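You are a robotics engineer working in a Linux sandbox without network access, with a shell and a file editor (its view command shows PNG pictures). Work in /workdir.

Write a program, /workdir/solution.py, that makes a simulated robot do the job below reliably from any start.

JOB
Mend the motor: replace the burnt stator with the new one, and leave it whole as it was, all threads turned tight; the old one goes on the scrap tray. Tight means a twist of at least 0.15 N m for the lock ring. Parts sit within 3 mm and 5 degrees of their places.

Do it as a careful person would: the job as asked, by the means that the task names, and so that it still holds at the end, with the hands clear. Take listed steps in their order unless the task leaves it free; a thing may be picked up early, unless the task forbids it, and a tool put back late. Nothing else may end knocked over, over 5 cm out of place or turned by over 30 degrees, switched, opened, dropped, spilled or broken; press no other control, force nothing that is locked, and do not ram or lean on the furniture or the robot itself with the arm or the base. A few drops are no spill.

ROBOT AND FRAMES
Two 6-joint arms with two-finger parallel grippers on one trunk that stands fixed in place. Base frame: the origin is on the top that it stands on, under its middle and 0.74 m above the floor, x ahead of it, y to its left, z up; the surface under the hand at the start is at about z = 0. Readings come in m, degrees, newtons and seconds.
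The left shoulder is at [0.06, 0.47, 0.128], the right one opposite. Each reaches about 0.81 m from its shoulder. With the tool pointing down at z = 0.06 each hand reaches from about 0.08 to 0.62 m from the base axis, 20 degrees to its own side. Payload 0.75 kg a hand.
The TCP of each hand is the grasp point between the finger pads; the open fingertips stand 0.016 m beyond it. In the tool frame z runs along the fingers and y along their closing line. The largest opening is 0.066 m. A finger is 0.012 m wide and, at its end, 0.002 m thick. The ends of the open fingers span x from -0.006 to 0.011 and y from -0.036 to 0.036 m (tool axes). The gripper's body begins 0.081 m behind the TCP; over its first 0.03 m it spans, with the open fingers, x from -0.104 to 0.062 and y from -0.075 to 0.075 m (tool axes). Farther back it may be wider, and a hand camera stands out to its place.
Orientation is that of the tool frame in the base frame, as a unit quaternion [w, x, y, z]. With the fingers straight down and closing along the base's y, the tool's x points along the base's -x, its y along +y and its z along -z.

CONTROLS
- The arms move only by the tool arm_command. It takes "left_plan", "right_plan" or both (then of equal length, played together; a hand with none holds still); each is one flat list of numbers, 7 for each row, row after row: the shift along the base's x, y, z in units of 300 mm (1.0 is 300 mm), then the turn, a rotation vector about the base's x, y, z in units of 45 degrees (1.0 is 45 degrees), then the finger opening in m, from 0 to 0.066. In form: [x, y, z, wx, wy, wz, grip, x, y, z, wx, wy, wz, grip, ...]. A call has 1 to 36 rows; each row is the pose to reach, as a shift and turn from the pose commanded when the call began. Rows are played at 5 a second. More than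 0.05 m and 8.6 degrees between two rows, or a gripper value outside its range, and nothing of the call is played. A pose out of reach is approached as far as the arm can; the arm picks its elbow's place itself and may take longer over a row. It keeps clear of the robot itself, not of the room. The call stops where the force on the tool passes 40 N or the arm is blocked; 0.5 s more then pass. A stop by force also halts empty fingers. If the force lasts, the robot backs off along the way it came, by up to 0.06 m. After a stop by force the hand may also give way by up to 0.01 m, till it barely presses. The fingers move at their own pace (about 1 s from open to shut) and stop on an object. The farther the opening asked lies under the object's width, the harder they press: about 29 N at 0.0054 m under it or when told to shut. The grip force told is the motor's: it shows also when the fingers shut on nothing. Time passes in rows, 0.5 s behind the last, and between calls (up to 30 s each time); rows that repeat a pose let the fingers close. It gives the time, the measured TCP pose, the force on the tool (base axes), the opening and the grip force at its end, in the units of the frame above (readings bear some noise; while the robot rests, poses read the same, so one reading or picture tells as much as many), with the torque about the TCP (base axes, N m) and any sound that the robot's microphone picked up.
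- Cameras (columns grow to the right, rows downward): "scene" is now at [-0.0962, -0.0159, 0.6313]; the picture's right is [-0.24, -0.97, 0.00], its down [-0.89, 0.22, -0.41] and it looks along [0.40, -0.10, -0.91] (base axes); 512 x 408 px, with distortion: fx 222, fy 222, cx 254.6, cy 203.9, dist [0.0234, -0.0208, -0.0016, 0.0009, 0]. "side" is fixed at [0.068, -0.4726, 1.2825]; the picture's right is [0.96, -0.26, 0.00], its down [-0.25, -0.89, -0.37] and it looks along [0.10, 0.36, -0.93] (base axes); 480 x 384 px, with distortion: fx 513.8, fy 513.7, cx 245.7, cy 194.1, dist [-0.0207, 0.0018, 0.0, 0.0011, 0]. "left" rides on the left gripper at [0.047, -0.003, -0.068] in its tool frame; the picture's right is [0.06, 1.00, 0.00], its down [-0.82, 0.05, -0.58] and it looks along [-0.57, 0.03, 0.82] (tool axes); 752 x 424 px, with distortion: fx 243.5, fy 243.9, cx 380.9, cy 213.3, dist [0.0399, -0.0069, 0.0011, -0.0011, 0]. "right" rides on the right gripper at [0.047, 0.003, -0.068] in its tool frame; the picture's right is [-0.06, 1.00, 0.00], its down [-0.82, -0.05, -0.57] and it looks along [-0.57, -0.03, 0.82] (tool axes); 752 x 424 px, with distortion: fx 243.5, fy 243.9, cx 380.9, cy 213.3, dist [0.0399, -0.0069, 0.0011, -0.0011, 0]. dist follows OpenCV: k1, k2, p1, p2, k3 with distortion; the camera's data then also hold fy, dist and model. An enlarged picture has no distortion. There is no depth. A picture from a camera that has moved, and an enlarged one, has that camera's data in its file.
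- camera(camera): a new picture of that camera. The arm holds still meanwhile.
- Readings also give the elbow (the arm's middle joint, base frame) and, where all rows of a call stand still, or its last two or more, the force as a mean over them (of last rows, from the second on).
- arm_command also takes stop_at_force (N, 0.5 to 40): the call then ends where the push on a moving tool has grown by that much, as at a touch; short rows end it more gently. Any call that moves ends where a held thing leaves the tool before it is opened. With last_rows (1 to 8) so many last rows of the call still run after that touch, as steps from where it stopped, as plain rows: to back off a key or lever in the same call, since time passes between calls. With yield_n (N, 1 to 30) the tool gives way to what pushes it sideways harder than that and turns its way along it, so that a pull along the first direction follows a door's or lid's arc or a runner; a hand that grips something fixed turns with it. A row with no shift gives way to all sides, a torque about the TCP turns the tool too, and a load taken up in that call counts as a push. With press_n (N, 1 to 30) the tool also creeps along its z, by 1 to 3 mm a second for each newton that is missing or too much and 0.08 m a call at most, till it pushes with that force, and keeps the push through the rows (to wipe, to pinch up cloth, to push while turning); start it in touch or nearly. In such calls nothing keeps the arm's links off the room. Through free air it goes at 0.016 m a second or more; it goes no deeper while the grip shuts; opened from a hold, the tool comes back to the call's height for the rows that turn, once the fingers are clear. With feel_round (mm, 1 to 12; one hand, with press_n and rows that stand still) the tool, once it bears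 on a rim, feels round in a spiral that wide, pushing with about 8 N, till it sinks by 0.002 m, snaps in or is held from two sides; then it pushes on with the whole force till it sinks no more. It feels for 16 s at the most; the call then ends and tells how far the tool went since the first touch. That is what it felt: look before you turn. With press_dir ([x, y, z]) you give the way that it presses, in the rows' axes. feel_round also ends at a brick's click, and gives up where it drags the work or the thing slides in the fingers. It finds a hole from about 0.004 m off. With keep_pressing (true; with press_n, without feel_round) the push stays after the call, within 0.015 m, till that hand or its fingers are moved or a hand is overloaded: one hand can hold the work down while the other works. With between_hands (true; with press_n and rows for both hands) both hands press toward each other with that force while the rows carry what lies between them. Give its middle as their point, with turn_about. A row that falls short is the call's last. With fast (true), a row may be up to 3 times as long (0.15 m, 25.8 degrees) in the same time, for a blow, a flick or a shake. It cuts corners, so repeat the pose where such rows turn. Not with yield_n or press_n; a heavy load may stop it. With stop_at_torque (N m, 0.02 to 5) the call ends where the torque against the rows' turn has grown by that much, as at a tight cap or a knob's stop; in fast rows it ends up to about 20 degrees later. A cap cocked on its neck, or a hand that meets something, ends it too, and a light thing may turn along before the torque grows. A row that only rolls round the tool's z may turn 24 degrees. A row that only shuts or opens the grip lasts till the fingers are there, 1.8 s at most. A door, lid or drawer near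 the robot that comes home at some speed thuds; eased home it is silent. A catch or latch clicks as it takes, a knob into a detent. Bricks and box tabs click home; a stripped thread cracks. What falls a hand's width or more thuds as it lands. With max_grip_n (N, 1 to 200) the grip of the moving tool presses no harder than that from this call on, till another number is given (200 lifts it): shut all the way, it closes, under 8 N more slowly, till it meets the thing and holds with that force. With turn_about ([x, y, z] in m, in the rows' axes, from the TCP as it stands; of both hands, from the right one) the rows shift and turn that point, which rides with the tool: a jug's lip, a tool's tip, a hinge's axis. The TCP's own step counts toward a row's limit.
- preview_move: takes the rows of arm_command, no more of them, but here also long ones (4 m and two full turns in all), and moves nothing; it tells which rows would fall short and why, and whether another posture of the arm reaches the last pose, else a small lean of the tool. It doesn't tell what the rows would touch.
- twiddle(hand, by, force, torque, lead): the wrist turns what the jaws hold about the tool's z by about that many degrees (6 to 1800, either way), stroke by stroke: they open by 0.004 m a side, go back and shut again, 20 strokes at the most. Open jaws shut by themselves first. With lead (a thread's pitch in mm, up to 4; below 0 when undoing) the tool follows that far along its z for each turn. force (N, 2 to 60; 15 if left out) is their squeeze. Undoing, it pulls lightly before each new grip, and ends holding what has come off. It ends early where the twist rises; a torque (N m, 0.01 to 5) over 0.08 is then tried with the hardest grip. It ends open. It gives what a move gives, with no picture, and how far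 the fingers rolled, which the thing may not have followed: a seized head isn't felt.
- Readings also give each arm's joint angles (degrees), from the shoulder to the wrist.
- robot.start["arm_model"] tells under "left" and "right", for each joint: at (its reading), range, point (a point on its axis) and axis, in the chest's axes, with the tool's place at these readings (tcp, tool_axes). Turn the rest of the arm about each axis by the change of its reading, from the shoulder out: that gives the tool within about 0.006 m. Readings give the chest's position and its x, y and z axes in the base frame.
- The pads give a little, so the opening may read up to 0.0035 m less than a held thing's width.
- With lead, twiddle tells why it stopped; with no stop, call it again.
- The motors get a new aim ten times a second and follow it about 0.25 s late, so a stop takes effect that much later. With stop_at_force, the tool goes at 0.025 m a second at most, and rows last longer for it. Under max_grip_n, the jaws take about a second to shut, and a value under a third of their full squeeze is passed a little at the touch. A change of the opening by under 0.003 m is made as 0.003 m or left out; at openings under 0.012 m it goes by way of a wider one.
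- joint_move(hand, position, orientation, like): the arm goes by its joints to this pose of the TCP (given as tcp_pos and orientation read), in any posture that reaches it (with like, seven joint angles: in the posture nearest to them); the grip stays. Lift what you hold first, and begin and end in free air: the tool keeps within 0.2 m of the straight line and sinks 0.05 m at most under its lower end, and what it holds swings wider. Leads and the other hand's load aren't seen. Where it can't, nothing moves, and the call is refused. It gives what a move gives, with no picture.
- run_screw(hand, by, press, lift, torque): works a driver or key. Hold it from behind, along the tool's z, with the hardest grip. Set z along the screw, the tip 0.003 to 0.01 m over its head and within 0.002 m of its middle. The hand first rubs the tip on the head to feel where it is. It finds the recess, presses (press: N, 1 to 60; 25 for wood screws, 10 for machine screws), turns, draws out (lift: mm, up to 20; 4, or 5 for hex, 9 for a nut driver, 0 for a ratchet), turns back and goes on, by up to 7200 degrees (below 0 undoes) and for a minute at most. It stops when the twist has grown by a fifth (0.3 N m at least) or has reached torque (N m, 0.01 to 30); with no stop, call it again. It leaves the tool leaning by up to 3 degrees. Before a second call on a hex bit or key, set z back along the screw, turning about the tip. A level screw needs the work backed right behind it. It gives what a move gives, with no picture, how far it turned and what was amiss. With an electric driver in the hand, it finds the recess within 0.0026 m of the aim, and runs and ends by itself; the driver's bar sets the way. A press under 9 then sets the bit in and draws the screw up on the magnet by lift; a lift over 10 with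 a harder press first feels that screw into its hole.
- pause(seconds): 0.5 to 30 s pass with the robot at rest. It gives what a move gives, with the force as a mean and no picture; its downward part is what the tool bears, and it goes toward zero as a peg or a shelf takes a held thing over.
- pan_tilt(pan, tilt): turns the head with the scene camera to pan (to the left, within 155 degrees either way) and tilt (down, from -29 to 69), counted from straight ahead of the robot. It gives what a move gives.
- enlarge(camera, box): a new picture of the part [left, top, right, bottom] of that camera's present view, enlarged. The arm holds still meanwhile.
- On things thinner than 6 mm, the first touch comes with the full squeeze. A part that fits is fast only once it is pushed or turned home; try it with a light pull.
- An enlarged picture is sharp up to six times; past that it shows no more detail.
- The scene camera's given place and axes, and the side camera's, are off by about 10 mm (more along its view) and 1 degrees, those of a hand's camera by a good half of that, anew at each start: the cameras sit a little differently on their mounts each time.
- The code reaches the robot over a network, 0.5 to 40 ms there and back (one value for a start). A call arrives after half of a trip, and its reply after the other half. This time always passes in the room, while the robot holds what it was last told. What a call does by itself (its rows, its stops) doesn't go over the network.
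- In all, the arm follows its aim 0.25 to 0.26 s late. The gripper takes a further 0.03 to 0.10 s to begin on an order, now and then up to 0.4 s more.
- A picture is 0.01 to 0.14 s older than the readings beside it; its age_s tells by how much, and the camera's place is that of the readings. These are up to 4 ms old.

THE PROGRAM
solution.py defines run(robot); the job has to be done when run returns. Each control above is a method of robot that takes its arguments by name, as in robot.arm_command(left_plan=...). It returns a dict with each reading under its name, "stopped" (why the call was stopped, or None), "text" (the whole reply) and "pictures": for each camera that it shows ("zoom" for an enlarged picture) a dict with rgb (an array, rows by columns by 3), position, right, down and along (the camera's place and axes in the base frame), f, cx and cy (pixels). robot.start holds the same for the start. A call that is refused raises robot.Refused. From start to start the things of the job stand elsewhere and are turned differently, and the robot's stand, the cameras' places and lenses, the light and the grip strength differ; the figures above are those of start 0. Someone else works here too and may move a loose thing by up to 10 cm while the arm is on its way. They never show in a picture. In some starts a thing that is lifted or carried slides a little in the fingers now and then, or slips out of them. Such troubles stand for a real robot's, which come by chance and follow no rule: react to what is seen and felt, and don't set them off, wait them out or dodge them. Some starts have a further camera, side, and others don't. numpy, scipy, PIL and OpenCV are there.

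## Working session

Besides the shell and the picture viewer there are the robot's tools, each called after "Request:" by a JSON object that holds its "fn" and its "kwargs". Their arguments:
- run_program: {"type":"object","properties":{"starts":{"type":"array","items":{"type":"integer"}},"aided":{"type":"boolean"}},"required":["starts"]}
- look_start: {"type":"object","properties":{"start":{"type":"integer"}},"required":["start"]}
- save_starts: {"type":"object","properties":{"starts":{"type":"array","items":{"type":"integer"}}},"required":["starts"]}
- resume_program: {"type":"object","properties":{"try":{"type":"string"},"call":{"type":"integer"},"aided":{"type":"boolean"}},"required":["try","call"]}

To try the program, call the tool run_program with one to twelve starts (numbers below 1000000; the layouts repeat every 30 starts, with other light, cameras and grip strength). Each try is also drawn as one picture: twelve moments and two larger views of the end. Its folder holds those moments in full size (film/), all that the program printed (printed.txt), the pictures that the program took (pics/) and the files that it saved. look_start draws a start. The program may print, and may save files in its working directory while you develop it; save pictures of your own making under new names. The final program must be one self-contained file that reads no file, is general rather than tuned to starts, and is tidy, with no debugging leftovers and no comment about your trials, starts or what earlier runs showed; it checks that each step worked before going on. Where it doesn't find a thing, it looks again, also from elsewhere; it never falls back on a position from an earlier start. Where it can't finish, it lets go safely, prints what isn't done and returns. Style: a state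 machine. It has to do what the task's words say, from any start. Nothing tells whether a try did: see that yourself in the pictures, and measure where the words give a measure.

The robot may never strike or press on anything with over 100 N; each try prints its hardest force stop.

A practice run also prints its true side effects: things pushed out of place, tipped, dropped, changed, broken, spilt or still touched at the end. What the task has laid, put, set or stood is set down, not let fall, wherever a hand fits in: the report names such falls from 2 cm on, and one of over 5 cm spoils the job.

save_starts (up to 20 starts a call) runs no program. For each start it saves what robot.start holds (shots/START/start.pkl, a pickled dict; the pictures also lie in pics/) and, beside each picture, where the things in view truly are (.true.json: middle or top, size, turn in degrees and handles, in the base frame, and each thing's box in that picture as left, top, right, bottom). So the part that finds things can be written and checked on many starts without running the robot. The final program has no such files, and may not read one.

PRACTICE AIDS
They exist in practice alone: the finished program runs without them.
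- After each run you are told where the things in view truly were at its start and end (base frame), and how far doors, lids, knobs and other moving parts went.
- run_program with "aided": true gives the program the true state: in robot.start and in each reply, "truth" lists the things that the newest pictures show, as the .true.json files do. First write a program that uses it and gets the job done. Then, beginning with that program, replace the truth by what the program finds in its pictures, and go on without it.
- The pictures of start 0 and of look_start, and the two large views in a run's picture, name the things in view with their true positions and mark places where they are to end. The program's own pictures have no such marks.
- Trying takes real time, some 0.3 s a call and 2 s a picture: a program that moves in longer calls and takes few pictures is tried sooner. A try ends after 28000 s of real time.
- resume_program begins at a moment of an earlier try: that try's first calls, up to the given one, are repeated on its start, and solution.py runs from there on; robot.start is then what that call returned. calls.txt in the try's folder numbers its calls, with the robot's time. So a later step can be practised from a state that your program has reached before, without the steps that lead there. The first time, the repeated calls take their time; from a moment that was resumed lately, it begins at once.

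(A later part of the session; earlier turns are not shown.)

```bash
cd /workdir && cat src/j_job.py
```

```text
# ---------------------------------------------------------------- what the hands can do

HOVER = 0.05
WHOLE_TABLE = np.array([0.3, 0.0, 0.0]), (0.36, 0.6)


class Worker:
    def __init__(self, robot):
        self.robot, self.head = robot, Head(robot)
        self.arms = self.left, self.right = Arm(robot, "left"), Arm(robot, "right")
        self.room = Room([arm.chain.shoulder for arm in self.arms])
        self.sight, self.busy = Sight(self.room), set(self.arms)

    def travel(self, arm, goal):
        """Goes straight up, over whatever is in the way, and straight down to a goal. The other arm makes room."""
        for other in self.busy - {arm}:
            self.rest(other)
        self.busy.add(arm)
        self.fly(arm, goal)

    def fly(self, arm, goal):
        way = self.room.way(arm, arm.pose(), goal, arm.held, arm.hold)[1]
        for leg in ([arm.pose(), way[0]], way, [way[-1], goal]):
            if np.abs(leg[-1] - leg[0]).max() > 0.002:
                arm.follow([pose for a, b in zip(leg, leg[1:]) for pose in arm.line(a, b, 0.025)])

    def rest(self, arm):
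        """Takes a hand to straight ahead of its shoulder, where it is out of the way and hides nothing."""
        if arm in self.busy:
            place = arm.chain.shoulder * (1, 1, 0) + (0.31, 0, max(0.25, arm.tip()[2] * (not arm.anchored)))
            level = turn(EZ, -yaw_of(arm.pose())) @ frame(arm.pose()[:3, :3]) if arm.held else DOWN
            self.fly(arm, shift(*place) @ level @ shift(*-TIP))
            self.busy.remove(arm)

    def nearer_arm(self, place):
        return min(self.arms, key=lambda arm: np.linalg.norm(place - arm.chain.shoulder))

    def view_pose(self, arm, place, height, aback=0.0):
        """A pose from which the hand's camera sees a place, as near over it as the arm reaches with ease."""
        way = heading(place - arm.chain.shoulder)
        poses = [hand_pose(place * (1, 1, 0) + height * EZ + ahead * EX - back * toward(way), way, tilt)
                 for ahead in (0, 0.04, 0.08, 0.12) for back in aback + np.array([0, 0.04, 0.08, 0.12, 0.16, -0.04, -0.08])
                 for tilt in (0, 10, 20)]
        return max(poses, key=lambda pose: min(arm.reach(pose), 0.02))

    def overview(self, pan=0):
        for arm in self.arms:
            self.rest(arm)
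        self.robot.pan_tilt(pan=pan, tilt=58)
        return self.head.look()

    def find(self, thing):
        """Searches for a thing: where it last was, with the head, then all over the table with the hands' cameras."""
        if thing.pose is not None and self.back_on_stand(thing):
            return
        last = WHOLE_TABLE[0] if thing.pose is None else thing.place * (1, 1, 0)
        for least in (SURE, GOOD):
            if any(self.scan(thing, place, least) for place in self.likely_places(thing, last)):
                return
        raise Trouble(f"the {thing.name} isn't seen anywhere")

    def likely_places(self, thing, last):
        yield last
        for pan in (0, 20, -20):
            if self.sight.search(self.head, self.overview(pan), thing, *WHOLE_TABLE):
                yield thing.place
        places = [np.array([x, y, 0.0]) for y in (0.0, 0.2, 0.42, -0.2, -0.42) for x in (0.15, 0.33) if x > abs(y) / 2]
        yield from sorted(places, key=lambda place: np.linalg.norm(place - last))

    def scan(self, thing, place, least):
        """Looks for a thing on the table round a place, with the nearer hand's camera. Tells whether it is there."""
        arm = self.nearer_arm(place)
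        if self.room.stand.pose is not None and thing is not self.room.stand:
            self.anchor(arm)
        self.travel(arm, self.view_pose(arm, place, 0.2, 0.04))
        return bool(self.sight.search(arm, arm.look(), thing, place * (1, 1, 0), (0.2, 0.2), least=least))

    def back_on_stand(self, part):
        """Looks whether a part that was lost over the stand has fallen onto it."""
        room, arm = self.room, self.nearer_arm(part.place)
        if part not in room.parts or np.hypot(*(part.place - room.stand.place)[:2]) > 0.15:
            return False
        seat = shift(*room.seat(part)[:3, 3]) @ turn(EZ, part.yaw)
        self.anchor(arm)
        self.travel(arm, self.view_pose(arm, room.stand.place, part.seat + part.grip + HOVER))
        views = self.sight.stand(arm, apply(seat, part.detail))
        lost, part.pose = part.pose, seat
        if not self.sight.seated(arm, part, views):
            part.pose = lost
        return part.pose is not lost

    def calibrate(self, arm):
        """Measures how a hand's camera sits, turning the hand till the fingers stand out against the table."""
        self.rest(arm)
        self.busy.add(arm)
        fits, place = [], arm.tip()
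        for yaw in (60, 100, 20):
            arm.move(hand_pose(place, -np.sign(place[1]) * yaw))
            fits.append(self.sight.fingers(arm))
            if fits[-1].share() > 0.9:
                break
        fit = max(fits, key=Fit.share)
        if fit.share() < 0.7:
            raise Trouble(f"the {arm.name} camera doesn't make out its fingers")
        arm.tool_in_camera = fit.pose

    def anchor(self, arm):
        """Calibrates an arm on the stand before its first work."""
        if not arm.anchored:
            self.travel(arm, self.view_pose(arm, self.room.stand.place, 0.21))
            self.sight.stand(arm)

    def examine(self, arm, part):
        """Measures where a part is from close by. Tells whether it was seen."""
        if not self.room.on_stand(part):
            return self.sight.locate(arm, part)
        return self.sight.seated(arm, part, self.sight.stand(arm, apply(part.pose, part.detail)))

    def holder(self, part):
        return next((arm for arm in self.arms if arm.held is part), None)

    def take(self, part, then=None):
        """Grips a part where it is now, and pulls it clear if that is on the stand. Gives the arm that has it."""
        for _ in range(3):
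            arm = self.holder(part)
            if not arm:
                arm = self.room.best_arm(self.arms, part, then)
                self.grip(arm, part, *self.approach(arm, part, then))
            if self.room.on_stand(part):
                arm.move(raised(arm.pose(), part.entry + 0.008 - part.place[2]), 0.004)
            slant = lean(DOWN @ arm.hold)
            if slant < SLANT:
                return arm
            (self.put_by if slant < 45 else self.stand_up)(arm)
        raise Trouble(f"the {part.name} can't be taken squarely")

    def approach(self, arm, part, then=None):
        """Brings the open hand over a part, following it if it has been moved. Gives the side and tilt to take it by."""
        self.anchor(arm)
        arm.set_grip(OPEN)
        for _ in range(4):
            side, tilt = self.room.best_grasp(arm, part, then)[1:]
            planned = grasp(part, part.pose, side, tilt)
            self.travel(arm, raised(planned, HOVER))
            if self.room.on_stand(part):
                self.sight.note_turn(arm, self.sight.stand(arm), part)
            elif not (lean(part.pose) > 5 and self.sight.locate(arm, part)
                      or self.sight.search(arm, arm.look(), part, part.place, (0.13, 0.13), 2)):
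                raise Lost(part)
            change = difference(grasp(part, part.pose, side, tilt), planned)
            if np.linalg.norm(change[:3]) < 0.02 and np.linalg.norm(change[3:]) < np.radians(16):
                return side, tilt
        raise Trouble(f"the {part.name} doesn't stay in one place")

    def grip(self, arm, part, side, tilt):
        """From over a part: looks once more, brings the fingers round it and shuts them."""
        arm.set_grip(part.width + 0.014)
        arm.move(raised(grasp(part, part.pose, side, tilt), part.top - part.grip + 0.008), 0.015)
        yaw = part.yaw + side
        if not self.examine(arm, part) and not self.room.on_stand(part):
            raise Lost(part)
        target = grasp(part, part.pose, side if part.repeat > 30 or part.lies else yaw - part.yaw, tilt)
        arm.move(target, 0.008)
        arm.settle(target)
        if np.linalg.norm(arm.miss(target)[:3]) > 0.004:
            raise Trouble(f"the fingers don't get round the {part.name}")
        arm.set_grip(0.0)
        if not arm.holds(part):
            raise Lost(part, f"isn't between the fingers, which shut to {arm.opening / MM:.0f} mm")
        arm.held, arm.hold = part, inv(arm.pose()) @ part.pose

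    def release(self, arm, height):
        """Opens the fingers a little and draws the hand up."""
        part, arm.held = arm.held, None
        part.pose = upright(part.pose)
        arm.set_grip(part.width + 0.014)
        arm.move(raised(arm.pose(), height), 0.008)

    def lower(self, arm):
        """Lowers the held part till something bears it, and lets go."""
        part = arm.held
        if not arm.feel(-1, 3.0, part.place[2] + 0.025):
            raise Trouble(f"nothing bears the {part.name} where it was to stand")
        arm.relax()
        self.release(arm, part.top - part.grip + 0.015)

    def set_down(self, arm, pose):
        """From over a pose: sets the held part down there and checks that it stands."""
        part = arm.held
        self.sight.hold(arm)
        arm.move(raised(pose, 0.012) @ inv(arm.hold), 0.01)
        self.lower(arm)
        if not self.sight.locate(arm, part):
            raise Lost(part)

    def free_place(self, arm, hold):
        pose = self.room.parking(arm, arm.held, hold)[1]
        if pose is None:
            raise Trouble(f"there is no room on the table for the {arm.held.name}")
        return pose

    def put_by(self, arm):
        pose = self.free_place(arm, arm.hold)
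        self.room.shunned.append(pose[:3, 3])
        self.travel(arm, raised(pose, MARGIN) @ inv(arm.hold))
        self.set_down(arm, pose)
        self.room.shunned.pop()

    def stand_up(self, arm):
        """Sets a part that was taken lying down with a leaning hand, so that it tips onto its underside."""
        part = arm.held
        hold = hold_of(part, 90, -np.sign(arm.hold[0, 2]) * part.stoop)
        pose = self.free_place(arm, hold)
        self.travel(arm, raised(pose, MARGIN) @ inv(hold))
        self.lower(arm)
        part.pose = pose

    def put_on_tray(self, arm):
        tray = self.room.scrap
        for _ in range(4):
            place = tray.place
            self.travel(arm, self.view_pose(arm, place, 0.13, 0.03))
            if not self.sight.search(arm, arm.look(), tray, place, (0.13, 0.13), 2):
                raise Lost(tray)
            if np.linalg.norm(tray.place - place) < 0.025:
                pose = self.room.best_drop(arm, arm.held, arm.hold)[1]
                self.travel(arm, raised(pose, HOVER + 0.01) @ inv(arm.hold))
                return self.set_down(arm, pose)
        raise Trouble("the scrap tray doesn't stay in one place")

    def mount(self, arm):
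        """Puts the held part on the stand, pushes it as far as it goes and lets go."""
        part, stand = arm.held, self.room.stand
        seat = inv(stand.pose) @ self.room.best_seat(arm, part, arm.hold)[1]

        def at(height):
            return raised(stand.pose @ seat, height - part.seat) @ inv(arm.hold)

        def look():
            detail = np.concatenate([apply(pose, part.detail) for pose in (part.pose, stand.pose @ seat)])
            self.sight.stand(arm, detail)

        for _ in range(3):
            self.travel(arm, at(part.seat + part.lift))
            look()
            if np.hypot(*(part.place - stand.place)[:2]) < 0.015:
                break
        arm.move(at(part.seat + part.lift))
        for _ in range(4):
            arm.move(at(part.entry + 0.01), 0.01)
            look()
            arm.settle(at(part.entry + 0.007), arm.hold[:3, 3], within=0.001, height=0.003, tries=3)
            look()
            if self.enter(arm, at(part.entry)):
                break
            arm.move(raised(arm.pose(), 0.008), 0.004)
        else:
            raise Trouble(f"the {part.name} doesn't find its way onto the stand")
        arm.feel(-1, part.push, part.entry - part.seat + 0.05)
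        arm.relax()
        self.release(arm, part.top - part.grip + 0.012)
        if part.snaps and not arm.snapped:
            raise Trouble(f"the {part.name} wasn't heard to snap home")

    def enter(self, arm, target):
        """Lowers the held part past the stand's entry, steering it all the way. Tells whether it went in."""
        part, blocked = arm.held, 0
        for _ in range(24):
            miss = arm.miss(target, arm.hold[:3, 3])
            if miss[2] > 0.004:
                return True
            height, drop = part.place[2], blocked % 2 == 0 and np.hypot(*miss[:2]) < 0.0008 + 0.3 * max(-miss[2], 0)
            arm.steer(target, arm.hold[:3, 3], 0.002 * drop)
            blocked = blocked + 1 if height - part.place[2] < 0.0005 and (drop or blocked % 2) else 0
            if blocked > 8:
                break
        return False

    def check_seat(self, arm, part, height):
        """Looks whether a part sits on the stand, no higher than it should."""
        part.pose[:2, 3] = self.room.stand.place[:2]
        if not (self.room.on_stand(part) and self.examine(arm, part)):
            raise Lost(part)
        if part.place[2] > height + 0.0013:
            raise Trouble(f"the {part.name} sits {(part.place[2] - height) / MM:.1f} mm too high")

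    def grip_ring(self, arm, roll):
        """Takes a fresh grip on the ring on the stand, with the wrist rolled for a stroke."""
        ring = self.room.ring
        self.grip(arm, ring, heading(ring.place - arm.chain.shoulder) + roll - ring.yaw, 0)

    def twist(self, arm, start, angles, lean_on):
        """Turns the hand from its pose at the grip about the thread, following the pitch and leaning along it."""
        axis = shift(*self.room.stand.place)
        way = arm.solve([axis @ turn(EZ, angle) @ inv(axis) @ raised(start, Ring.pitch * angle / 360 + lean_on)
                         for angle in angles])
        arm.play(way, onward=True)
        return np.hypot(*(arm.held.place - self.room.stand.place)[:2])

    def unscrew(self, arm):
        """Turns the ring, stroke by stroke, till a light pull lifts it off."""
        ring = self.room.ring
        self.approach(arm, ring)
        for _ in range(8):
            self.grip_ring(arm, -150)
            start, last = arm.pose(), ring.place[2] > ring.thread_start - 0.001
            for angles in np.split(np.arange(7.5, 301, 7.5), 4):
                if self.twist(arm, start, angles, 0.001) > 0.004:
                    break
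            if last:
                arm.feel(1, 5.0, 0.008)
            if ring.place[2] > ring.thread_start + 0.003:
                return
            self.release(arm, 0.008)
        raise Trouble("the lock ring doesn't come off its thread")

    def screw_tight(self, arm):
        """Runs the ring down and goes on till the twist, less the wrist's own friction, is well above tight."""
        ring = self.room.ring
        self.approach(arm, ring)
        start, readings = arm.pose(), []
        for step in range(1, 6):
            arm.play(arm.solve([start @ turn(EZ, 3 * step)]) * 2, onward=step > 1)
            readings.append(arm.torque[2])
        friction, twists = np.mean(readings[1:]), [0.0, 0.0]
        for _ in range(9):
            self.grip_ring(arm, 150)
            start, angle, slow = arm.pose(), 0, 0
            while angle < 300 and slow < 16 and sorted(twists)[-2] < 0.24:
                step = 3 if slow else 10
                off = self.twist(arm, start, [-angle - step / 2, -angle - step], -0.0015)
                angle += step
                twists.append(arm.torque[2] - friction)
                slow = slow + 1 if max(twists[-7 if slow else -1:]) > 0.13 else 0
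                if off > 0.0035:
                    break
            self.release(arm, 0.008)
            if sorted(twists)[-2] >= 0.24 or sum(twist > 0.19 for twist in twists) >= 8:
                return
        raise Trouble(f"the lock ring took a twist of only {sorted(twists)[-2]:.2f} N m")


# ---------------------------------------------------------------- the job, as a state machine

class State(enum.Enum):
    SURVEY = "find the things"
    GUARD_OFF = "take the guard off"
    ROTOR_OFF = "pull the rotor off"
    RING_OFF = "unscrew the lock ring"
    SCRAP_STATOR = "put the burnt stator on the scrap tray"
    FIT_STATOR = "fit the new stator"
    RING_ON = "put the lock ring on"
    TIGHTEN = "turn the lock ring tight"
    ROTOR_ON = "push the rotor on"
    GUARD_ON = "push the guard on"
    WITHDRAW = "take the hands away"
    RECOVER = "get back to a safe pose"
    LET_GO = "let go"
    END = "end"


STEPS = list(State)[:list(State).index(State.RECOVER)]
FOLLOWING = {**dict(zip(STEPS, STEPS[1:])), State.WITHDRAW: State.END, State.LET_GO: State.END}
ATTEMPTS = 6


class Job(Worker):
    """Each state has the method of its name, which starts from wherever things are and checks its own result."""

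    def __init__(self, robot):
        super().__init__(robot)
        self.state = self.step = State.SURVEY
        self.trouble, self.attempts = None, 0

    def advance(self):
        """Carries out the present state and goes over to the next."""
        try:
            getattr(self, self.state.name.lower())()
        except (Trouble, self.robot.Refused) as trouble:
            print(f"Trying to {self.state.value}: {trouble}.")
            self.trouble, self.attempts = trouble, self.attempts + 1
            self.state = State.RECOVER if self.attempts < ATTEMPTS else self.abandon()
        else:
            if self.state is self.step:
                self.step, self.attempts = FOLLOWING[self.step], 0
            self.state = self.step

    def abandon(self):
        """Gives up the present step and those after it. Gives the state to go on in."""
        if self.step is State.LET_GO:
            return State.END
        print("Not done: " + "; ".join(step.value for step in STEPS[STEPS.index(self.step):]) + ".")
        self.step, self.attempts = State.LET_GO, 0
        return State.RECOVER

    def survey(self):
        room, head = self.room, self.head
        for arm in self.arms:
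            self.calibrate(arm)
        view = self.overview()
        fit = self.sight.search(head, view, room.stand, *WHOLE_TABLE)
        if fit:
            head.error = inv(head.told) @ room.stand.pose @ inv(fit.pose)
        else:
            self.find(room.stand)
            view = self.overview()
        for part in (room.guard, room.rotor, room.ring, room.old):
            part.pose = room.seat(part)
        self.sight.note_turn(head, [view], room.rotor)
        room.rotor.home_yaw = room.rotor.yaw - room.stand.yaw
        for thing in (room.scrap, room.new):
            if not self.sight.search(head, view, thing, *WHOLE_TABLE):
                self.find(thing)
                view = self.overview()
            room.leaflet.pose = find_leaflet(view, head.camera(), room.obstacles(room.leaflet, robot=False))[1]
        room.spares.pose = shift(*room.new.place * (1, 1, 0))
        room.table = table_outline(view, head.camera(), room.obstacles(room.leaflet, robot=False))

    def guard_off(self):
        self.put_by(self.take(self.room.guard))

    def rotor_off(self):
        self.put_by(self.take(self.room.rotor))

    def ring_off(self):
        ring = self.room.ring
        if self.room.on_stand(ring) and not self.holder(ring):
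            self.unscrew(self.nearer_arm(ring.place))
        self.put_by(self.take(ring))

    def scrap_stator(self):
        self.put_on_tray(self.take(self.room.old, self.room.best_drop))

    def refit(self, part, height):
        arm = self.take(part, self.room.best_seat)
        self.mount(arm)
        self.check_seat(arm, part, height)

    def fit_stator(self):
        self.refit(self.room.new, NewStator.seat)

    def ring_on(self):
        self.refit(self.room.ring, Ring.thread_start)

    def tighten(self):
        arm = self.nearer_arm(self.room.stand.place)
        self.screw_tight(arm)
        self.check_seat(arm, self.room.ring, Ring.seat)

    def rotor_on(self):
        self.refit(self.room.rotor, Rotor.seat)

    def guard_on(self):
        self.refit(self.room.guard, Guard.seat)

    def withdraw(self):
        for arm in self.arms:
            self.rest(arm)

    def recover(self):
        """Frees the hands from what they may be caught on, and finds again what was lost."""
        lost = [self.trouble.thing] if isinstance(self.trouble, Lost) else []
        for arm in self.busy:
            arm.read(self.robot.pause(seconds=1.0))
            part = arm.held
            if part and not arm.holds(part):
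                arm.held, part.pose = None, upright(raised(part.pose, -part.place[2]))
                lost.append(part)
            if arm.held and self.room.on_stand(part):
                arm.relax()
                self.release(arm, 0.03)
            else:
                if not arm.held:
                    arm.set_grip(min(OPEN, max(arm.opening + 0.012, 0.035)))
                arm.move(raised(arm.pose(), 0.03 * (arm.tip()[2] < 0.2)), 0.01)
                if not arm.held:
                    arm.set_grip(OPEN)
        if self.step is not State.LET_GO:
            for thing in lost:
                self.find(thing)

    def let_go(self):
        """Sets down what the hands hold: at a free place or, if that keeps failing, right where it is."""
        for arm in self.arms:
            if arm.held:
                (self.put_by if self.attempts < ATTEMPTS / 2 else self.lower)(arm)
        self.withdraw()


def run(robot):
    job = Job(robot)
    while job.state is not State.END:
        job.advance()
```

```bash
cd /workdir && cat src/e_kin.py src/f_arm.py
```

```text
# ---------------------------------------------------------------- an arm's kinematics

WRIST = np.array([0.0, 0.0, -0.2])


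class Chain:
    """The six turning joints of an arm, in the base frame; angles in radians."""

    JOINTS = [0, 1, 3, 4, 5, 6]

    def __init__(self, model, chest):
        def rows(key):
            return np.array(model[key], float)[self.JOINTS]

        self.home, self.range = np.radians(rows("at")), np.radians(rows("range"))
        self.points, self.axes = apply(chest, rows("point")), unit(rows("axis")) @ chest[:3, :3].T
        u, _, vt = np.linalg.svd(np.array(model["tool_axes"], float).T)
        self.tool = chest @ frame(u @ vt, model["tcp"])
        self.shoulder = self.points[1]
        self.length = np.linalg.norm(np.diff(self.points[[1, 2, 4]], axis=0), axis=1).sum()

    def forward(self, joints):
        """The tool's pose, and its shift and turn for a unit turn of each joint."""
        T, points, axes = np.eye(4), np.zeros((6, 3)), np.zeros((6, 3))
        for i, R in enumerate(rot(self.axes * (joints - self.home)[:, None])):
            points[i], axes[i] = apply(T, self.points[i]), T[:3, :3] @ self.axes[i]
            T = T @ frame(R, self.points[i] - R @ self.points[i])
        T = T @ self.tool
        return T, np.vstack([np.cross(axes, T[:3, 3] - points).T, axes.T])

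    def pose(self, joints):
        return self.forward(joints)[0]

    def solve(self, target, joints):
        """Joint angles near the given ones that reach a pose, or come nearest to it."""
        joints, scale, tried = np.array(joints, float), np.array([1, 1, 1, 0.2, 0.2, 0.2]), []
        for _ in range(60):
            T, J = self.forward(joints)
            miss, J = difference(target, T) * scale, J * scale[:, None]
            tried.append((np.linalg.norm(miss), joints))
            if np.linalg.norm(miss) < 1e-6:
                break
            step = np.linalg.solve(J.T @ J + (1e-6 + 0.02 * np.linalg.norm(miss) ** 1.5) * np.eye(6), J.T @ miss)
            joints = np.clip(joints + step / max(1, np.abs(step).max() / 0.4), *self.range.T)
        return best(tried)[1]


# ---------------------------------------------------------------- an arm with its hand and camera

OPEN = 0.066
DOWN = frame(np.diag([-1.0, 1.0, -1.0]))
SLACK = np.radians([0.27, 0.47, 0.37, 0.13, 0.09, 0.16])    # how far a joint's aim leads before it moves


class Trouble(Exception):
    """A step didn't work; the message tells what was seen or felt."""


class Eye:
    """A camera of the robot."""

    def __init__(self, robot, name):
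        self.robot, self.name = robot, name

    def look(self):
        return View(self.robot.camera(camera=self.name)["pictures"][self.name])

    def closer(self, view, points):
        """The picture and, if it shows more, an enlargement round some points of the camera's frame."""
        pixels, size = view.project(points), np.array([view.width, view.height], float)
        low, high = np.clip([pixels.min(0), pixels.max(0)], 0, size)
        share = max((1.1 * (high - low) / size).max(), 1 / 6)
        if share > 0.7:
            return [view]
        corner = np.clip((low + high - share * size) / 2, 0, (1 - share) * size)
        box = [int(round(pixel)) for pixel in (*corner, *(corner + share * size))]
        return [view, View(self.robot.enlarge(camera=self.name, box=box)["pictures"]["zoom"])]

    def cover(self):
        return Stencil()


class Head(Eye):
    def __init__(self, robot):
        super().__init__(robot, "scene")
        self.told, self.error = np.eye(4), np.eye(4)

    def look(self):
        view = super().look()
        self.told = view.pose
        return view

    def camera(self):
        return self.told @ self.error


def hand_pose(place, yaw, tilt=0.0):
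    """Fingertips' middle at a place, the camera looking toward yaw, the fingers leaning that way by tilt."""
    return shift(*place) @ turn(EZ, yaw) @ turn(EY, -tilt) @ DOWN @ shift(*-TIP)


def yaw_of(tool):
    return heading(tool[:3, 1]) - 90


def raised(T, height):
    return shift(0, 0, height) @ T


class Arm(Eye):
    """Keeps an estimate of where the hand truly is, and moves it through the joints' friction."""

    def __init__(self, robot, name):
        super().__init__(robot, name)
        start = robot.start
        self.chain = Chain(start["arm_model"][name], frame(np.array(start["chest axes"]).T, start["chest position"]))
        self.offsets, self.bias, self.anchored = np.zeros(6), np.eye(4), False
        self.held, self.hold, self.snapped = None, np.eye(4), False
        self.read(start)
        self.aim, self.before, self.slack, self.grip = self.joints, self.joints, np.zeros(6), OPEN
        self.tool_in_camera = inv(View(start["pictures"][name]).pose) @ self.chain.pose(self.joints)

    def read(self, reply):
        w, x, y, z = reply[self.name + "_orientation"]
        told = frame(Rotation.from_quat([x, y, z, w]).as_matrix(), reply[self.name + "_tcp_pos"])
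        joints = np.radians(reply[self.name + "_joint angles"])[Chain.JOINTS]
        T, J = self.chain.forward(joints)
        weight = np.array([5, 5, 5, 0.5, 0.5, 0.5])
        self.joints = joints + np.linalg.lstsq(np.vstack([J * weight[:, None], np.eye(6)]),
                                               np.r_[difference(told, T) * weight, np.zeros(6)], rcond=None)[0]
        self.opening = reply[self.name + "_grip_width"]
        self.force = np.array(reply[self.name + "_ft_force"])
        self.torque = np.array(reply[self.name + "_torque"])
        self.snapped |= any(sound in str(reply.get("heard")) for sound in ("snap", "click"))
        self.carry()
        return reply

    def carry(self):
        if self.held:
            self.held.pose = self.pose() @ self.hold

    def pose(self, joints=None):
        return self.bias @ self.chain.pose((self.joints if joints is None else joints) + self.offsets)

    def tip(self):
        return apply(self.pose(), TIP)

    def camera(self):
        return self.pose() @ inv(self.tool_in_camera)

    def bearing(self, tool):
        return heading(apply(tool, WRIST) - self.chain.shoulder)

    def roll(self, tool):
        """The hand's yaw, counted from the way that the arm points."""
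        return wrap(yaw_of(tool) - self.bearing(tool))

    def reach(self, tool):
        """How far (m) a pose is within the arm's reach; below zero if it is beyond."""
        wrist = apply(inv(self.bias) @ tool, WRIST) - self.chain.shoulder
        flat, swing = np.hypot(*wrist[:2]), heading(wrist) - np.degrees(self.offsets[0]) * self.chain.axes[0, 2]
        span = np.linalg.norm(wrist)
        pitch = np.arctan2(wrist[2], flat) - np.arccos(min(span / self.chain.length, 1))
        bend = np.degrees(np.arccos(tool[:3, 2] @ (np.cos(pitch) * toward(heading(wrist)) + np.sin(pitch) * EZ)))
        return min(self.chain.length - 0.021 - span, flat - 0.22, flat * np.radians(77 - abs(swing)),
                   0.004 * (122 - bend), 0.002 * (168 - abs(self.roll(tool)) - lean(tool @ DOWN)))

    def anchor(self, true_pose):
        """Takes a measured pose of the tool as the truth, and explains what it can by offsets of the joints."""
        spread = np.radians([1.0, 1.0, 1.0, 2.0, 2.0, 4.0])
        noise = np.r_[0.008, 0.008, 0.003, np.radians([0.2, 0.2, 1.0])]
        for _ in range(3):
            T, J = self.chain.forward(self.joints + self.offsets)
            A = np.vstack([J / noise[:, None], np.diag(1 / spread)])
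            self.offsets = self.offsets + np.linalg.lstsq(
                A, np.r_[difference(true_pose, T) / noise, -self.offsets / spread], rcond=None)[0]
        self.bias, self.anchored = true_pose @ inv(self.chain.pose(self.joints + self.offsets)), True
        self.carry()

    def solve(self, poses):
        """Joint angles for poses that follow one another."""
        way = [self.joints + self.offsets]
        for pose in poses:
            way.append(self.chain.solve(inv(self.bias) @ pose, way[-1]))
        return [joints - self.offsets for joints in way[1:]]

    def between(self, start, end, shares):
        """Poses on the way from one to another, with the wrist rolling the way round that its range allows."""
        yaws = [self.bearing(T) + self.roll(T) for T in (start, end)]
        leans = [rotvec(turn(EZ, -yaw) @ T @ inv(DOWN)) for yaw, T in zip(yaws, (start, end))]
        return [shift(*((1 - s) * start[:3, 3] + s * end[:3, 3])) @ turn(EZ, (1 - s) * yaws[0] + s * yaws[1])
                @ frame(rot((1 - s) * leans[0] + s * leans[1])) @ DOWN for s in shares]

    def line(self, start, end, step=0.03):
        angle = abs(self.roll(end) - self.roll(start)) + abs(self.bearing(end) - self.bearing(start))
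        angle = max(angle, np.degrees(np.linalg.norm(difference(end, start)[3:])))
        count = int(np.ceil(max(np.linalg.norm(end[:3, 3] - start[:3, 3]) / step, angle / 7, 1e-3)))
        return self.between(start, end, np.arange(1, count + 1) / count)

    def play(self, way, onward=False):
        """Sends joint angles as rows, each led by what is left of the joint's dead band. Any stop is trouble.

        The rows start from where the joints are, or onward from where they were last sent, as in contact.
        """
        if not onward:
            stuck = np.clip(1 - np.sign(self.slack) * (self.joints - self.before) / np.radians(0.15), 0, 1)
            self.slack = np.clip(self.slack + stuck * (self.aim - self.joints), -SLACK, SLACK)
            self.aim = self.before = self.joints
        origin, lead, rows = self.chain.pose(self.aim), np.zeros(6), []
        for joints in way:
            step = joints - self.aim
            wanted = np.clip(step / np.radians(0.06), -1, 1) * SLACK
            taken = np.where((wanted - self.slack) * step > 0, wanted - self.slack, 0) * (abs(step) > np.radians(0.02))
            self.aim, self.slack, lead = joints, self.slack + taken, lead + taken
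            move = difference(self.chain.pose(joints + lead), origin)
            rows += [*(move[:3] / 0.3), *(np.degrees(move[3:]) / 45), self.grip]
        reply = self.read(self.robot.arm_command(**{self.name + "_plan": [float(x) for x in rows]}))
        stop = reply["stopped"] or next((key for key in reply if "out of reach" in key), None)
        if stop:
            self.aim, self.slack = self.joints, np.zeros(6)
            raise Trouble(f"the {self.name} arm was stopped: {stop}")

    def follow(self, poses):
        """Goes through poses and comes to rest."""
        way = self.solve(poses)
        way += way[-1:]
        for count, rows in enumerate(np.array_split(way, int(np.ceil(len(way) / 30)))):
            self.play(rows, onward=count > 0)

    def move(self, target, step=0.03):
        self.follow(self.line(self.pose(), target, step))

    def miss(self, target, point=TIP):
        now = self.pose()
        return np.r_[apply(target, point) - apply(now, point), difference(target, now)[3:]]

    def jacobian(self, point):
        T, J = self.chain.forward(self.joints + self.offsets)
        J[:3] += np.cross(J[3:].T, T[:3, :3] @ point).T
        return J

    def settle(self, target, point=TIP, within=0.0007, degrees=0.8, height=0.0012, tries=6):
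        """Brings a point that rides with the tool to its target; the wrist trims what the big joints can't."""
        weight = 1 / np.r_[within, within, height, [np.radians(degrees)] * 3]
        for _ in range(tries):
            miss = self.miss(target, point) * weight
            if max(np.linalg.norm(part) for part in np.split(miss, [2, 3])) < 1:
                return True
            J = self.jacobian(point)
            A, choices = J * weight[:, None], []
            for still in range(8):
                free = np.array([not still & 1, not still & 2, not still & 4, True, True, True])
                step = np.zeros(6)
                step[free] = np.linalg.solve(A[:, free].T @ A[:, free] + 2e3 * np.eye(free.sum()), A[:, free].T @ miss)
                choices.append((np.sum((A @ step - miss) ** 2) + 0.25 * free.sum(), step))
            step = best(choices)[1]
            size = max(np.linalg.norm(J[:3] @ step) / 0.025, np.linalg.norm(J[3:] @ step) / np.radians(5), 1)
            self.play([self.joints + step / size] * 3)
        return False

    def steer(self, target, point, drop):
        """One short step: the arm sinks by drop while the wrist brings a point over its target."""
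        step = self.solve([raised(self.pose(), -drop)])[0] - self.joints
        weight = 1 / np.r_[0.0003, 0.0003, np.radians(1)]
        A = self.jacobian(point)[[0, 1, 5], 3:] * weight[:, None]
        step[3:] += 0.7 * np.linalg.solve(A.T @ A + 2e3 * np.eye(3), A.T @ (self.miss(target, point)[[0, 1, 5]] * weight))
        self.play([self.joints + step] * 2)

    def relax(self):
        """Takes back what the arm was sent beyond where it has got to, so that it stops pushing."""
        self.play([(self.aim + self.joints) / 2] + [self.joints] * 2, onward=True)

        self.grip = opening
        self.play([self.aim] * 2, onward=True)

    def feel(self, way, force, distance):
        """Goes up (way 1) or down (-1) in short steps till it is held back by a force or hears a snap. Tells if so."""
        start, free, was, self.snapped = self.pose(), None, self.tip()[2], False
        for step in range(1, int(distance / 0.002) + 1):
            self.play(self.solve([raised(start, 0.002 * way * step)]), onward=step > 1)
            against, height = -way * self.force[2], self.tip()[2]
            behind_aim = way * (self.pose(self.aim) - self.pose())[2, 3]
            if self.snapped or against > 35:
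                return True
            if free is None or way * (height - was) > 0.0012:
                free = against if free is None else min(against, free + 1.0)
            elif against - free > force or behind_aim > 0.003 + force / 700:
                return True
            was = height
        return False

    def holds(self, part):
        return part.width - 0.004 < self.opening < part.width + 0.002

    def cover(self):
        return finger_cover(self.tool_in_camera, self.opening)
```

```bash
cd /workdir && cat harness.py dv.py t_bench.py x_slip.py montage.py
```

```text
# ================= development harness
import pickle, io, time, glob, os, traceback
np.set_printoptions(precision=4, suppress=True, linewidth=200)
_print=print
def print(*a,**k):
    with open('log.txt','a') as f: _print(*a,**k,file=f)
    if a and str(a[0]).startswith(('Trying','Not done','!')) and not str(a[0]).endswith(': drop.'): _print(*[str(x)[:150] for x in a],**k)
H=dict(robot=None,calls=0,truth={},fits=[])
class Counting:
    def __init__(s,robot): s.r=robot; s.start=robot.start; s.Refused=robot.Refused
    def __getattr__(s,name):
        def f(**kw):
            H['calls']+=1; r=getattr(s.r,name)(**kw)
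            if isinstance(r.get('truth'),list):
                for t in r['truth']:
                    if 'centre' in t: H['truth'][t['name']]=t
            if 'time' in r: H['t']=r['time']
            for l in r.get('text','').split('\n'):
                if l.startswith(('heard','stopped')) or 'out of reach' in l: print(f"      [{H['calls']}] {l[:200]} {r.get('heard')!r}")
            return r
        return f
class Pk(pickle.Pickler):
    def persistent_id(s,o):
        if o is H['robot']: return 'robot'
        if isinstance(o,type) and globals().get(o.__name__) is o: return o.__name__
class Unpk(pickle.Unpickler):
    def persistent_load(s,p): return H['robot'] if p=='robot' else globals()[p]
def keep(job,tag):
    tr=job.trouble; job.trouble=None
    Pk(open(f"job_{H['calls']}_{tag}.pkl",'wb')).dump((job,tr and (str(tr),getattr(tr,'thing',None)))); job.trouble=tr
def mm(v): return (np.asarray(v)*1000).round(1)
def brief(a):
    T=a.pose(); s=f"{a.name[0]} tip={mm(a.tip())} roll={a.roll(T):.0f} lean={np.degrees(rotvec(turn(EZ,-yaw_of(T))@T@inv(DOWN)))[:2].round(1)} F={a.force} w={a.opening}"
    if a.held: s+=f' part={mm(a.held.place)} lean {lean(a.held.pose):.1f} yaw {a.held.yaw:.1f}'
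    return s
def spy(cls,name,after,before=None):
    orig=getattr(cls,name)
    def f(*a,**k):
        pre=before(*a,**k) if before else None
        H['fits']=[] if cls is Sight and (name!='hold' or len(a)<3) else H['fits']
        r=orig(*a,**k); s=after(pre,r,*a,**k)
        if s: print(f"  [{H['calls']}] {name}: {s}")
        return r
    setattr(cls,name,f)
_refine=refine
def refine(views,model,*a,**k):
    f=_refine(views,model,*a,**k); H['fits'].append(f); f.of=type(getattr(model,'__self__',None)).__name__; H['views']=views; return f
def shares(): return f"{max([f.share() for f in H['fits'][-3:]],default=0):.2f}/{len(H['fits'])} shown {H['fits'][-1].shown if H['fits'] else 0:.2f}"
REC=[]
def rec(tag,eye,thing,pre):
    if H.get('record') and 'views' in H:
        REC.append(dict(tag=tag,call=H['calls'],hand=eye.name,thing=type(thing).__name__,pre=pre,pose=thing.pose,cam=eye.camera(),tic=getattr(eye,'tool_in_camera',None),opening=getattr(eye,'opening',0),
            room={type(t).__name__:t.pose for t in H['job'].room.things()}))
        pickle.dump(REC,open('rec.pkl','wb'))
def th(t): return f'{t.name} '+('-' if t.pose is None else f'{mm(t.place)} yaw {t.yaw:.1f}')
def cp(t): return None if t.pose is None else t.pose.copy()
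def mv(p,t): return '' if p is None else f'moved {mm(t.place-p[:3,3])}'
spy(Sight,'search',lambda p,r,s,eye,v,t,*a,**k:(rec('search',eye,t,p),f'{eye.name} {bool(r)} {shares()} {th(t)} {mv(p,t)}')[1],lambda s,eye,v,t,*a,**k:cp(t))
spy(Sight,'locate',lambda p,r,s,a,t,*x:(rec('locate',a,t,p),f'{r} {shares()} {th(t)} {mv(p,t)}')[1],lambda s,a,t,*x:cp(t))
spy(Sight,'fingers',lambda p,r,s,a:f'{a.name} {r.share():.2f} {mm(difference(r.pose,p)[:3])}',lambda s,a:a.tool_in_camera)
spy(Sight,'stand',lambda p,r,s,a,*x:(rec('stand',a,s.room.stand,p),f"{[f for f in H['fits'] if f.of=='Stand'][-1].share():.2f}/{len(H['fits'])} corr {mm(difference(a.pose(),p)[:3])} {np.degrees(difference(a.pose(),p)[3:]).round(1)} {th(s.room.stand)}")[1],lambda s,a,*x:a.pose())
spy(Sight,'hold',lambda p,r,s,a,*x:None if x and len(x[0])<2 and H['fits'][-1].share()>.7 else (rec('hold',a,a.held,p),f"{H['fits'][-1].share():.2f} {mm(difference(a.hold,p)[:3])} {np.degrees(difference(a.hold,p)[3:]).round(1)} {brief(a)}")[1],lambda s,a,*x:a.hold)
spy(Worker,'fly',lambda p,r,s,a,g:f'miss {mm(a.miss(g)[:3])} '+brief(a))
spy(Worker,'grip',lambda p,r,s,a,part,side,tilt:f'tilt {tilt} hold {mm(apply(a.hold,part.grip*EZ)-TIP)} '+brief(a))
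spy(Worker,'release',lambda p,r,s,a,h:p,lambda s,a,h:brief(a))
def trace(a): H['trace'].append(f"{a.held.place[2]*1000:.1f}:{a.force[2]:.0f}" if a.held else '')
_play=Arm.play
def play(a,*x,**k):
    r=_play(a,*x,**k)
    if H.get('mode')=='feel' and a.held: H['trace'].append(f"{a.held.place[2]*1000:.1f}:{a.force[2]:.0f}")
    if H.get('mode')=='settle': H['trace'].append(f"\n       miss {mm(a.miss(*H['target'])[:3])} lag {np.degrees(a.aim-a.joints).round(2)} moved {np.degrees(a.joints-a.before).round(2)} slack {np.degrees(a.slack).round(2)} F={a.force}")
    if H.get('mode')=='enter' and a.held: e=mm(a.held.place-H['job'].room.stand.place-a.held.entry*EZ); H['trace'].append(f"({e[0]},{e[1]},{e[2]}){a.force[2]:.0f}")
    return r
Arm.play=play
def begin(m):
    def f(*a,**k): H['mode']=m; H['trace']=[]
    return f
def end(p,r,*a,**k): H['mode']=None; return f'{r} '+' '.join(H['trace'])
def bs(a,target,point=TIP,**k): H['mode']='settle'; H['target']=(target,point); H['trace']=[f'miss {mm(a.miss(target,point)[:3])}']
def es(p,r,a,*x,**k):
    H['mode']=None; m=a.miss(*H['target'])
    return None if r or np.linalg.norm(m[:3])<(H.get('settle') or .003) else ' '.join(H['trace'])
spy(Arm,'settle',es,bs)
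spy(Arm,'feel',end,begin('feel')); spy(Worker,'enter',end,begin('enter'))
_twist=Worker.twist
def twist(s,a,start,angles,l):
    r=_twist(s,a,start,angles,l); print(f"{angles[-1]:.0f}:{a.torque[2]:.2f}/{r*1000:.1f}",end=' '); return r
Worker.twist=twist
def run(robot):
    R=H['robot']=Counting(robot); H['record']=True
    if RESUME:
        job,tr=Unpk(open(glob.glob(f'/workdir/runs/{RESUME[0]}/job_{RESUME[1]}_*.pkl')[0],'rb')).load(); H['calls']=RESUME[1]
        for a in job.arms: a.snapped=False; a.chain.length=.606
        if tr: job.trouble=Lost(tr[1]) if tr[1] else Trouble(tr[0])
    else: job=Job(R)
    H['job']=job; t0=time.time()
    if 'custom' in globals(): return custom(job)
    while job.state is not State.END and job.state.name!=STOP and job.attempts<MAXTRY and H['calls']<2500:
        print(f"== {job.state.name} call {H['calls']} t={H.get('t')} real {time.time()-t0:.0f}s cpu {time.process_time():.0f}s"); job.advance(); keep(job,job.state.name)
    print(f"!== {job.state.name} call {H['calls']} t={H.get('t')} real {time.time()-t0:.0f}s cpu {time.process_time():.0f}s")
    for t in job.room.things(): print('  believed',th(t))
import json, pickle, glob, sys, os
import numpy as np, cv2
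np.set_printoptions(precision=4, suppress=True, linewidth=170)
for f in sorted(glob.glob('/workdir/src/*.py')):
    exec(compile(open(f).read(),f,'exec'))
from montage import montage
def loadpic(path):
    d=json.load(open(path[:-4]+'.json')); d['rgb']=cv2.imread(path)[...,::-1].copy(); return d
def loadview(path): return View(loadpic(path))
def quatT(p,q): return frame(Rotation.from_quat([q[1],q[2],q[3],q[0]]).as_matrix(),p)
def bgr(v): return np.ascontiguousarray(v.rgb[...,::-1]).astype(np.uint8)
def crop(v,box,k=4,grid=10):
    x0,y0,x1,y1=box; im=cv2.resize(bgr(v)[y0:y1,x0:x1],None,fx=k,fy=k,interpolation=cv2.INTER_CUBIC)
    for x in range(-(-x0//grid)*grid,x1,grid): cv2.putText(im,str(x),(int((x-x0+.5)*k),10),0,0.3,(0,0,255)); cv2.line(im,(int((x-x0+.5)*k),0),(int((x-x0+.5)*k),5),(0,0,255))
    for y in range(-(-y0//grid)*grid,y1,grid): cv2.putText(im,str(y),(6,int((y-y0+.5)*k)),0,0.3,(0,0,255)); cv2.line(im,(0,int((y-y0+.5)*k)),(5,int((y-y0+.5)*k)),(0,0,255))
    return im
def overlay(view, edges, T, im=None, k=1, col=(255,0,255), covered=None):
    if im is None: im=cv2.resize(bgr(view),None,fx=k,fy=k,interpolation=cv2.INTER_CUBIC)
    edges=in_sight(view,edges,T,covered)
    if len(edges):
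        for p in view.project(apply(T,edges.points)):
            cv2.circle(im,tuple(int(round(((x+.5)*k-.5)*8)) for x in p),10,col,-1,cv2.LINE_AA,3)
    return im
from scipy.optimize import least_squares
def bundle(obs, make, p0, free, rounds=(5,3,3), verbose=True):
    """obs: list of dict(views,T,cov); make(p)->model(eye)."""
    p=dict(p0)
    for reach in rounds:
        data=[]
        for o in obs:
            eye=inv(o['T'])[:3,3]; mk=o.get('make',make)
            e=mk(p)(eye); e.idx=np.arange(len(e))
            for v in o['views']:
                part=in_sight(v,e,o['T'],o.get('cov'))
                if len(part)==0: continue
                at,n,cl=find_edges(v,part,o['T'],max(2.5,reach*.001*v.focal[0]))
                data.append((o,eye,v,part.idx,at,n,cl,len(e),part.colour))
        def res(pp,Ts):
            out=[]
            for o,eye,v,idx,at,n,cl,N,_ in data:
                e=o.get('make',make)(pp)(eye)
                if len(e)!=N: out.append(None); continue
                out.append(((v.project(apply(Ts[id(o)],e.points[idx]))-at)*n).sum(1))
            return out
        Ts={id(o):o['T'] for o in obs}
        r0=res(p,Ts); off=np.cumsum([0]+[len(r) for r in r0]); J=np.zeros((off[-1],len(free)+6*len(obs)))
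        for k,name in enumerate(free):
            pp=dict(p); pp[name]+=1e-7
            for i,r in enumerate(res(pp,Ts)):
                if r is not None: J[off[i]:off[i+1],k]=(r-r0[i])/1e-7
        oi={id(o):i for i,o in enumerate(obs)}
        for k in range(6):
            for i,r in enumerate(res(p,{a:nudge(T,1e-6*np.eye(6)[k]) for a,T in Ts.items()})):
                J[off[i]:off[i+1],len(free)+6*oi[id(data[i][0])]+k]=(r-r0[i])/1e-6
        r=np.concatenate(r0); cl=np.concatenate([d[6] for d in data]); x=np.zeros(J.shape[1])
        reg=np.r_[np.full(len(free),1/.003**2),np.concatenate([1/np.array(o.get('sig',[.02]*3+[.1]*3))**2 for o in obs])]
        for s in (3,2,1.2,.8,.8):
            w=cl/(1+((r+J@x)/s)**2)**2
            H=J.T@(J*w[:,None])+np.diag(reg); x=-np.linalg.solve(H,J.T@(w*r))
        for k,name in enumerate(free): p[name]+=x[k]
        for i,o in enumerate(obs): o['T']=nudge(o['T'],x[len(free)+6*i:][:6])
    sd=np.sqrt(np.diag(np.linalg.inv(H))); rr=r+J@x; names=np.concatenate([d[8] for d in data])
    if verbose:
        print({n:f'{p[n]*1000:.2f}+-{sd[k]*1000:.2f}' for k,n in enumerate(free)})
        print({str(n):(round(float(((np.abs(rr)<1.5)&(cl>.3))[names==n].mean()),2),round(float(np.median(np.abs(rr[names==n]))),2)) for n in np.unique(names)})
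    return p
def loadlog(run):
    L=pickle.load(open(run+'/log.pkl','rb')); fs=[f for f in sorted(glob.glob(run+'/pics/*.png')) if '/000_' not in f]
    assert len(fs)==len(L),(len(fs),len(L))
    for l,f in zip(L,fs): l['view']=loadview(f); l['file']=f
    return L
def loadrec(run):
    L=pickle.load(open(run+'/rec.pkl','rb'))
    for l in L:
        vs=[]
        for d in l['views']:
            v=View.__new__(View); v.__dict__=dict(d); v.rgb=d['rgb'].astype(np.float32); v.height,v.width=v.rgb.shape[:2]; v.maps={}; vs.append(v)
        l['views']=vs
    return L
class _U(pickle.Unpickler):
    def persistent_load(s,p): return None if p=='robot' else globals()[p]
Chain.length=.606
def loadjob(run,tag='*'): return _U(open(sorted(glob.glob(f'{run}/job_{tag}*.pkl'))[0],'rb')).load()[0]
def truth(i): return {t['name']:t for t in json.load(open(f'shots/{i%30}/pics/000_scene.true.json'))['things'] if 'centre' in t}
def recs(run):
    L=pickle.load(open(run+'/rec.pkl','rb')); fs=[f for f in sorted(glob.glob(run+'/pics/*.png'),key=lambda f:int(f.split('/')[-1].split('_')[0])) if '/000_' not in f]
    cs=[(int(l.split()[0]),l.split()[3]) for l in open(run+'/calls.txt') if l[0].isdigit() and l.split()[3] in ('camera','enlarge')]
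    cs=cs[-len(fs):]
    for l in L:
        k=max(i for i,(c,_) in enumerate(cs) if c<=l['call']); j=k
        while cs[j][1]!='camera': j-=1
        l['files']=[fs[j]]+([fs[k]] if k>j else [])
    return L
def roomof(l):
    room=Room([np.array([.06,.47,.128]),np.array([.06,-.47,.128])])
    for t in [room.stand,room.scrap,room.spares,room.leaflet]+room.parts: t.pose=l['room'].get(type(t).__name__)
    return room
def showfit(view,model,T,covered,im=None):
    e=in_sight(view,model(inv(T)[:3,3]),T,covered); im=bgr(view) if im is None else im
    if not len(e): return im
    at,n,cl=find_edges(view,e,T,2.5); p=view.project(apply(T,e.points)); ok=(cl>.3)&(abs(((p-at)*n).sum(1))<1.5)
    for q,o in zip(p,ok): cv2.circle(im,tuple(int(round(x*8)) for x in q),10,(0,255,0) if o else (255,0,255),-1,cv2.LINE_AA,3)
    return im
from dv import *
import time, collections
class FakeArm(Arm):
    def __init__(s,l,vs): s.l,s.vs,s.name=l,vs,l['hand']
    def camera(s): return s.l['cam']
    def cover(s): return finger_cover(s.l['tic'],s.l['opening']) if s.l['tic'] is not None else Stencil()
    def closer(s,v,p): return s.vs
    def look(s): return s.vs[0]
def cases(pattern,tags,things=None):
    for run in sorted(glob.glob(pattern)):
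        if not os.path.exists(run+'/rec.pkl'): continue
        fs=sorted(glob.glob(run+'/pics/*.png'))
        for l in recs(run):
            if l['tag'] in tags and l['hand']!='scene' and (not things or l['thing'] in things) and l['pre'] is not None:
                f=l['files']
                if l['tag']=='search' and len(f)>1: f=[f[0],fs[fs.index(f[0])+1]]
                room=roomof(l); th=next(t for t in room.things() if type(t).__name__==l['thing']); th.pose=l['pre'].copy()
                yield run,l,[loadview(x) for x in f],room,th
if __name__=='__main__':
    out=collections.defaultdict(list); ims=[]
    for run,l,vs,room,th in cases(sys.argv[1],sys.argv[2].split(','),sys.argv[3:]):
        arm=FakeArm(l,vs); S=Sight(room); got=[]; note=S.note; S.note=lambda e,v,t,f:(got.append(f),note(e,v,t,f)); t0=time.time(); on=th in room.parts and room.on_stand(th); hid=S.hidden(arm,th)
        r=S.search(arm,vs[0],th,th.place,(.13,.13),1) if l['tag']=='search' else S.locate(arm,th,vs)
        sh=got[0].share() if got else 0; z=(l['cam']@got[0].pose)[2,3]*1000 if got else np.nan
        out[l['tag'],l['thing'],'stand' if on else 'table'].append(f"{sh:.2f}/{z:.1f}"+(f"<{run[-7:]}:{l['call']}>" if sh<.7 else ''))
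        if sh<.7: ims.append(showfit(vs[-1],th.model,got[0].pose if got else inv(l['cam'])@th.pose,hid))
    for k,v in sorted(out.items()): print(*k,' '.join(v))
    if ims: montage(ims[:12],'v/a.png',3,500)
import random
SL=dict(left=None,seen=set(),rng=None)
_follow=Arm.follow
def follow(a,poses):
    job=H['job']; key=job.state.name
    if SL['rng'] is None: SL['rng']=random.Random(str(H['robot'].start['left_tcp_pos'])+SEED)
    if a.held and key not in SL['seen'] and key in PSLIP and not (job.room.on_stand(a.held)):
        SL['seen'].add(key); SL['left']=SL['rng'].randint(0,SPAN) if SL['rng'].random()<PSLIP[key] else None; SL['key']=key
    if a.held and SL['left'] is not None and SL['key']==key:
        n=SL['left']
        if n>=len(poses)-1: SL['left']=max(0,n-len(poses))
        else:
            SL['left']=None; R=H['robot']; cmd=R.arm_command
            def hack(**kw):
                p=kw[a.name+'_plan']
                for i in range(n,len(p)//7): p[7*i+6]=a.held.width+0.012
                return cmd(**kw)
            R.arm_command=hack
            try: a.play(a.solve(poses[:n+2]))
            finally: del R.arm_command
            a.set_grip(0.0); H['robot'].camera(camera='scene'); t=[v for k_,v in H['truth'].items() if a.held.name.split()[-1] in k_ and (a.held.name[0]==k_[0] or 'stator' not in k_)]
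            print('!drop',a.held.name,'from',mm(a.held.place-job.room.stand.place).round().tolist(),'->',[(x['centre'],x.get('tilt')) for x in t])
            raise Trouble('drop')
    return _follow(a,poses)
Arm.follow=follow
SPAN=16; SEED='b'; PSLIP=dict(GUARD_OFF=.4,ROTOR_OFF=.5,RING_OFF=.4,SCRAP_STATOR=.4,FIT_STATOR=.4,RING_ON=.4,ROTOR_ON=.5,GUARD_ON=.4)
import sys, cv2, numpy as np
def montage(files, out, cols=2, w=None):
    ims=[cv2.imread(f) if isinstance(f,str) else f for f in files]
    if w: ims=[cv2.resize(i,(w,int(i.shape[0]*w/i.shape[1])),interpolation=cv2.INTER_AREA if i.shape[1]>w else cv2.INTER_CUBIC) for i in ims]
    H=max(i.shape[0] for i in ims); W=max(i.shape[1] for i in ims)
    rows=(len(ims)+cols-1)//cols
    M=np.zeros((rows*H,cols*W,3),np.uint8)
    for k,i in enumerate(ims):
        r,c=divmod(k,cols); M[r*H:r*H+i.shape[0],c*W:c*W+i.shape[1]]=i
        if isinstance(files[k],str):
            cv2.putText(M,'/'.join(files[k].split('/')[-3::2]),(c*W+3,r*H+12),0,0.4,(0,255,255),1)
    cv2.imwrite(out,M)
if __name__=='__main__':
    out=sys.argv[1]; cols=int(sys.argv[2]); w=int(sys.argv[3]) or None
    montage(sys.argv[4:],out,cols,w)
```

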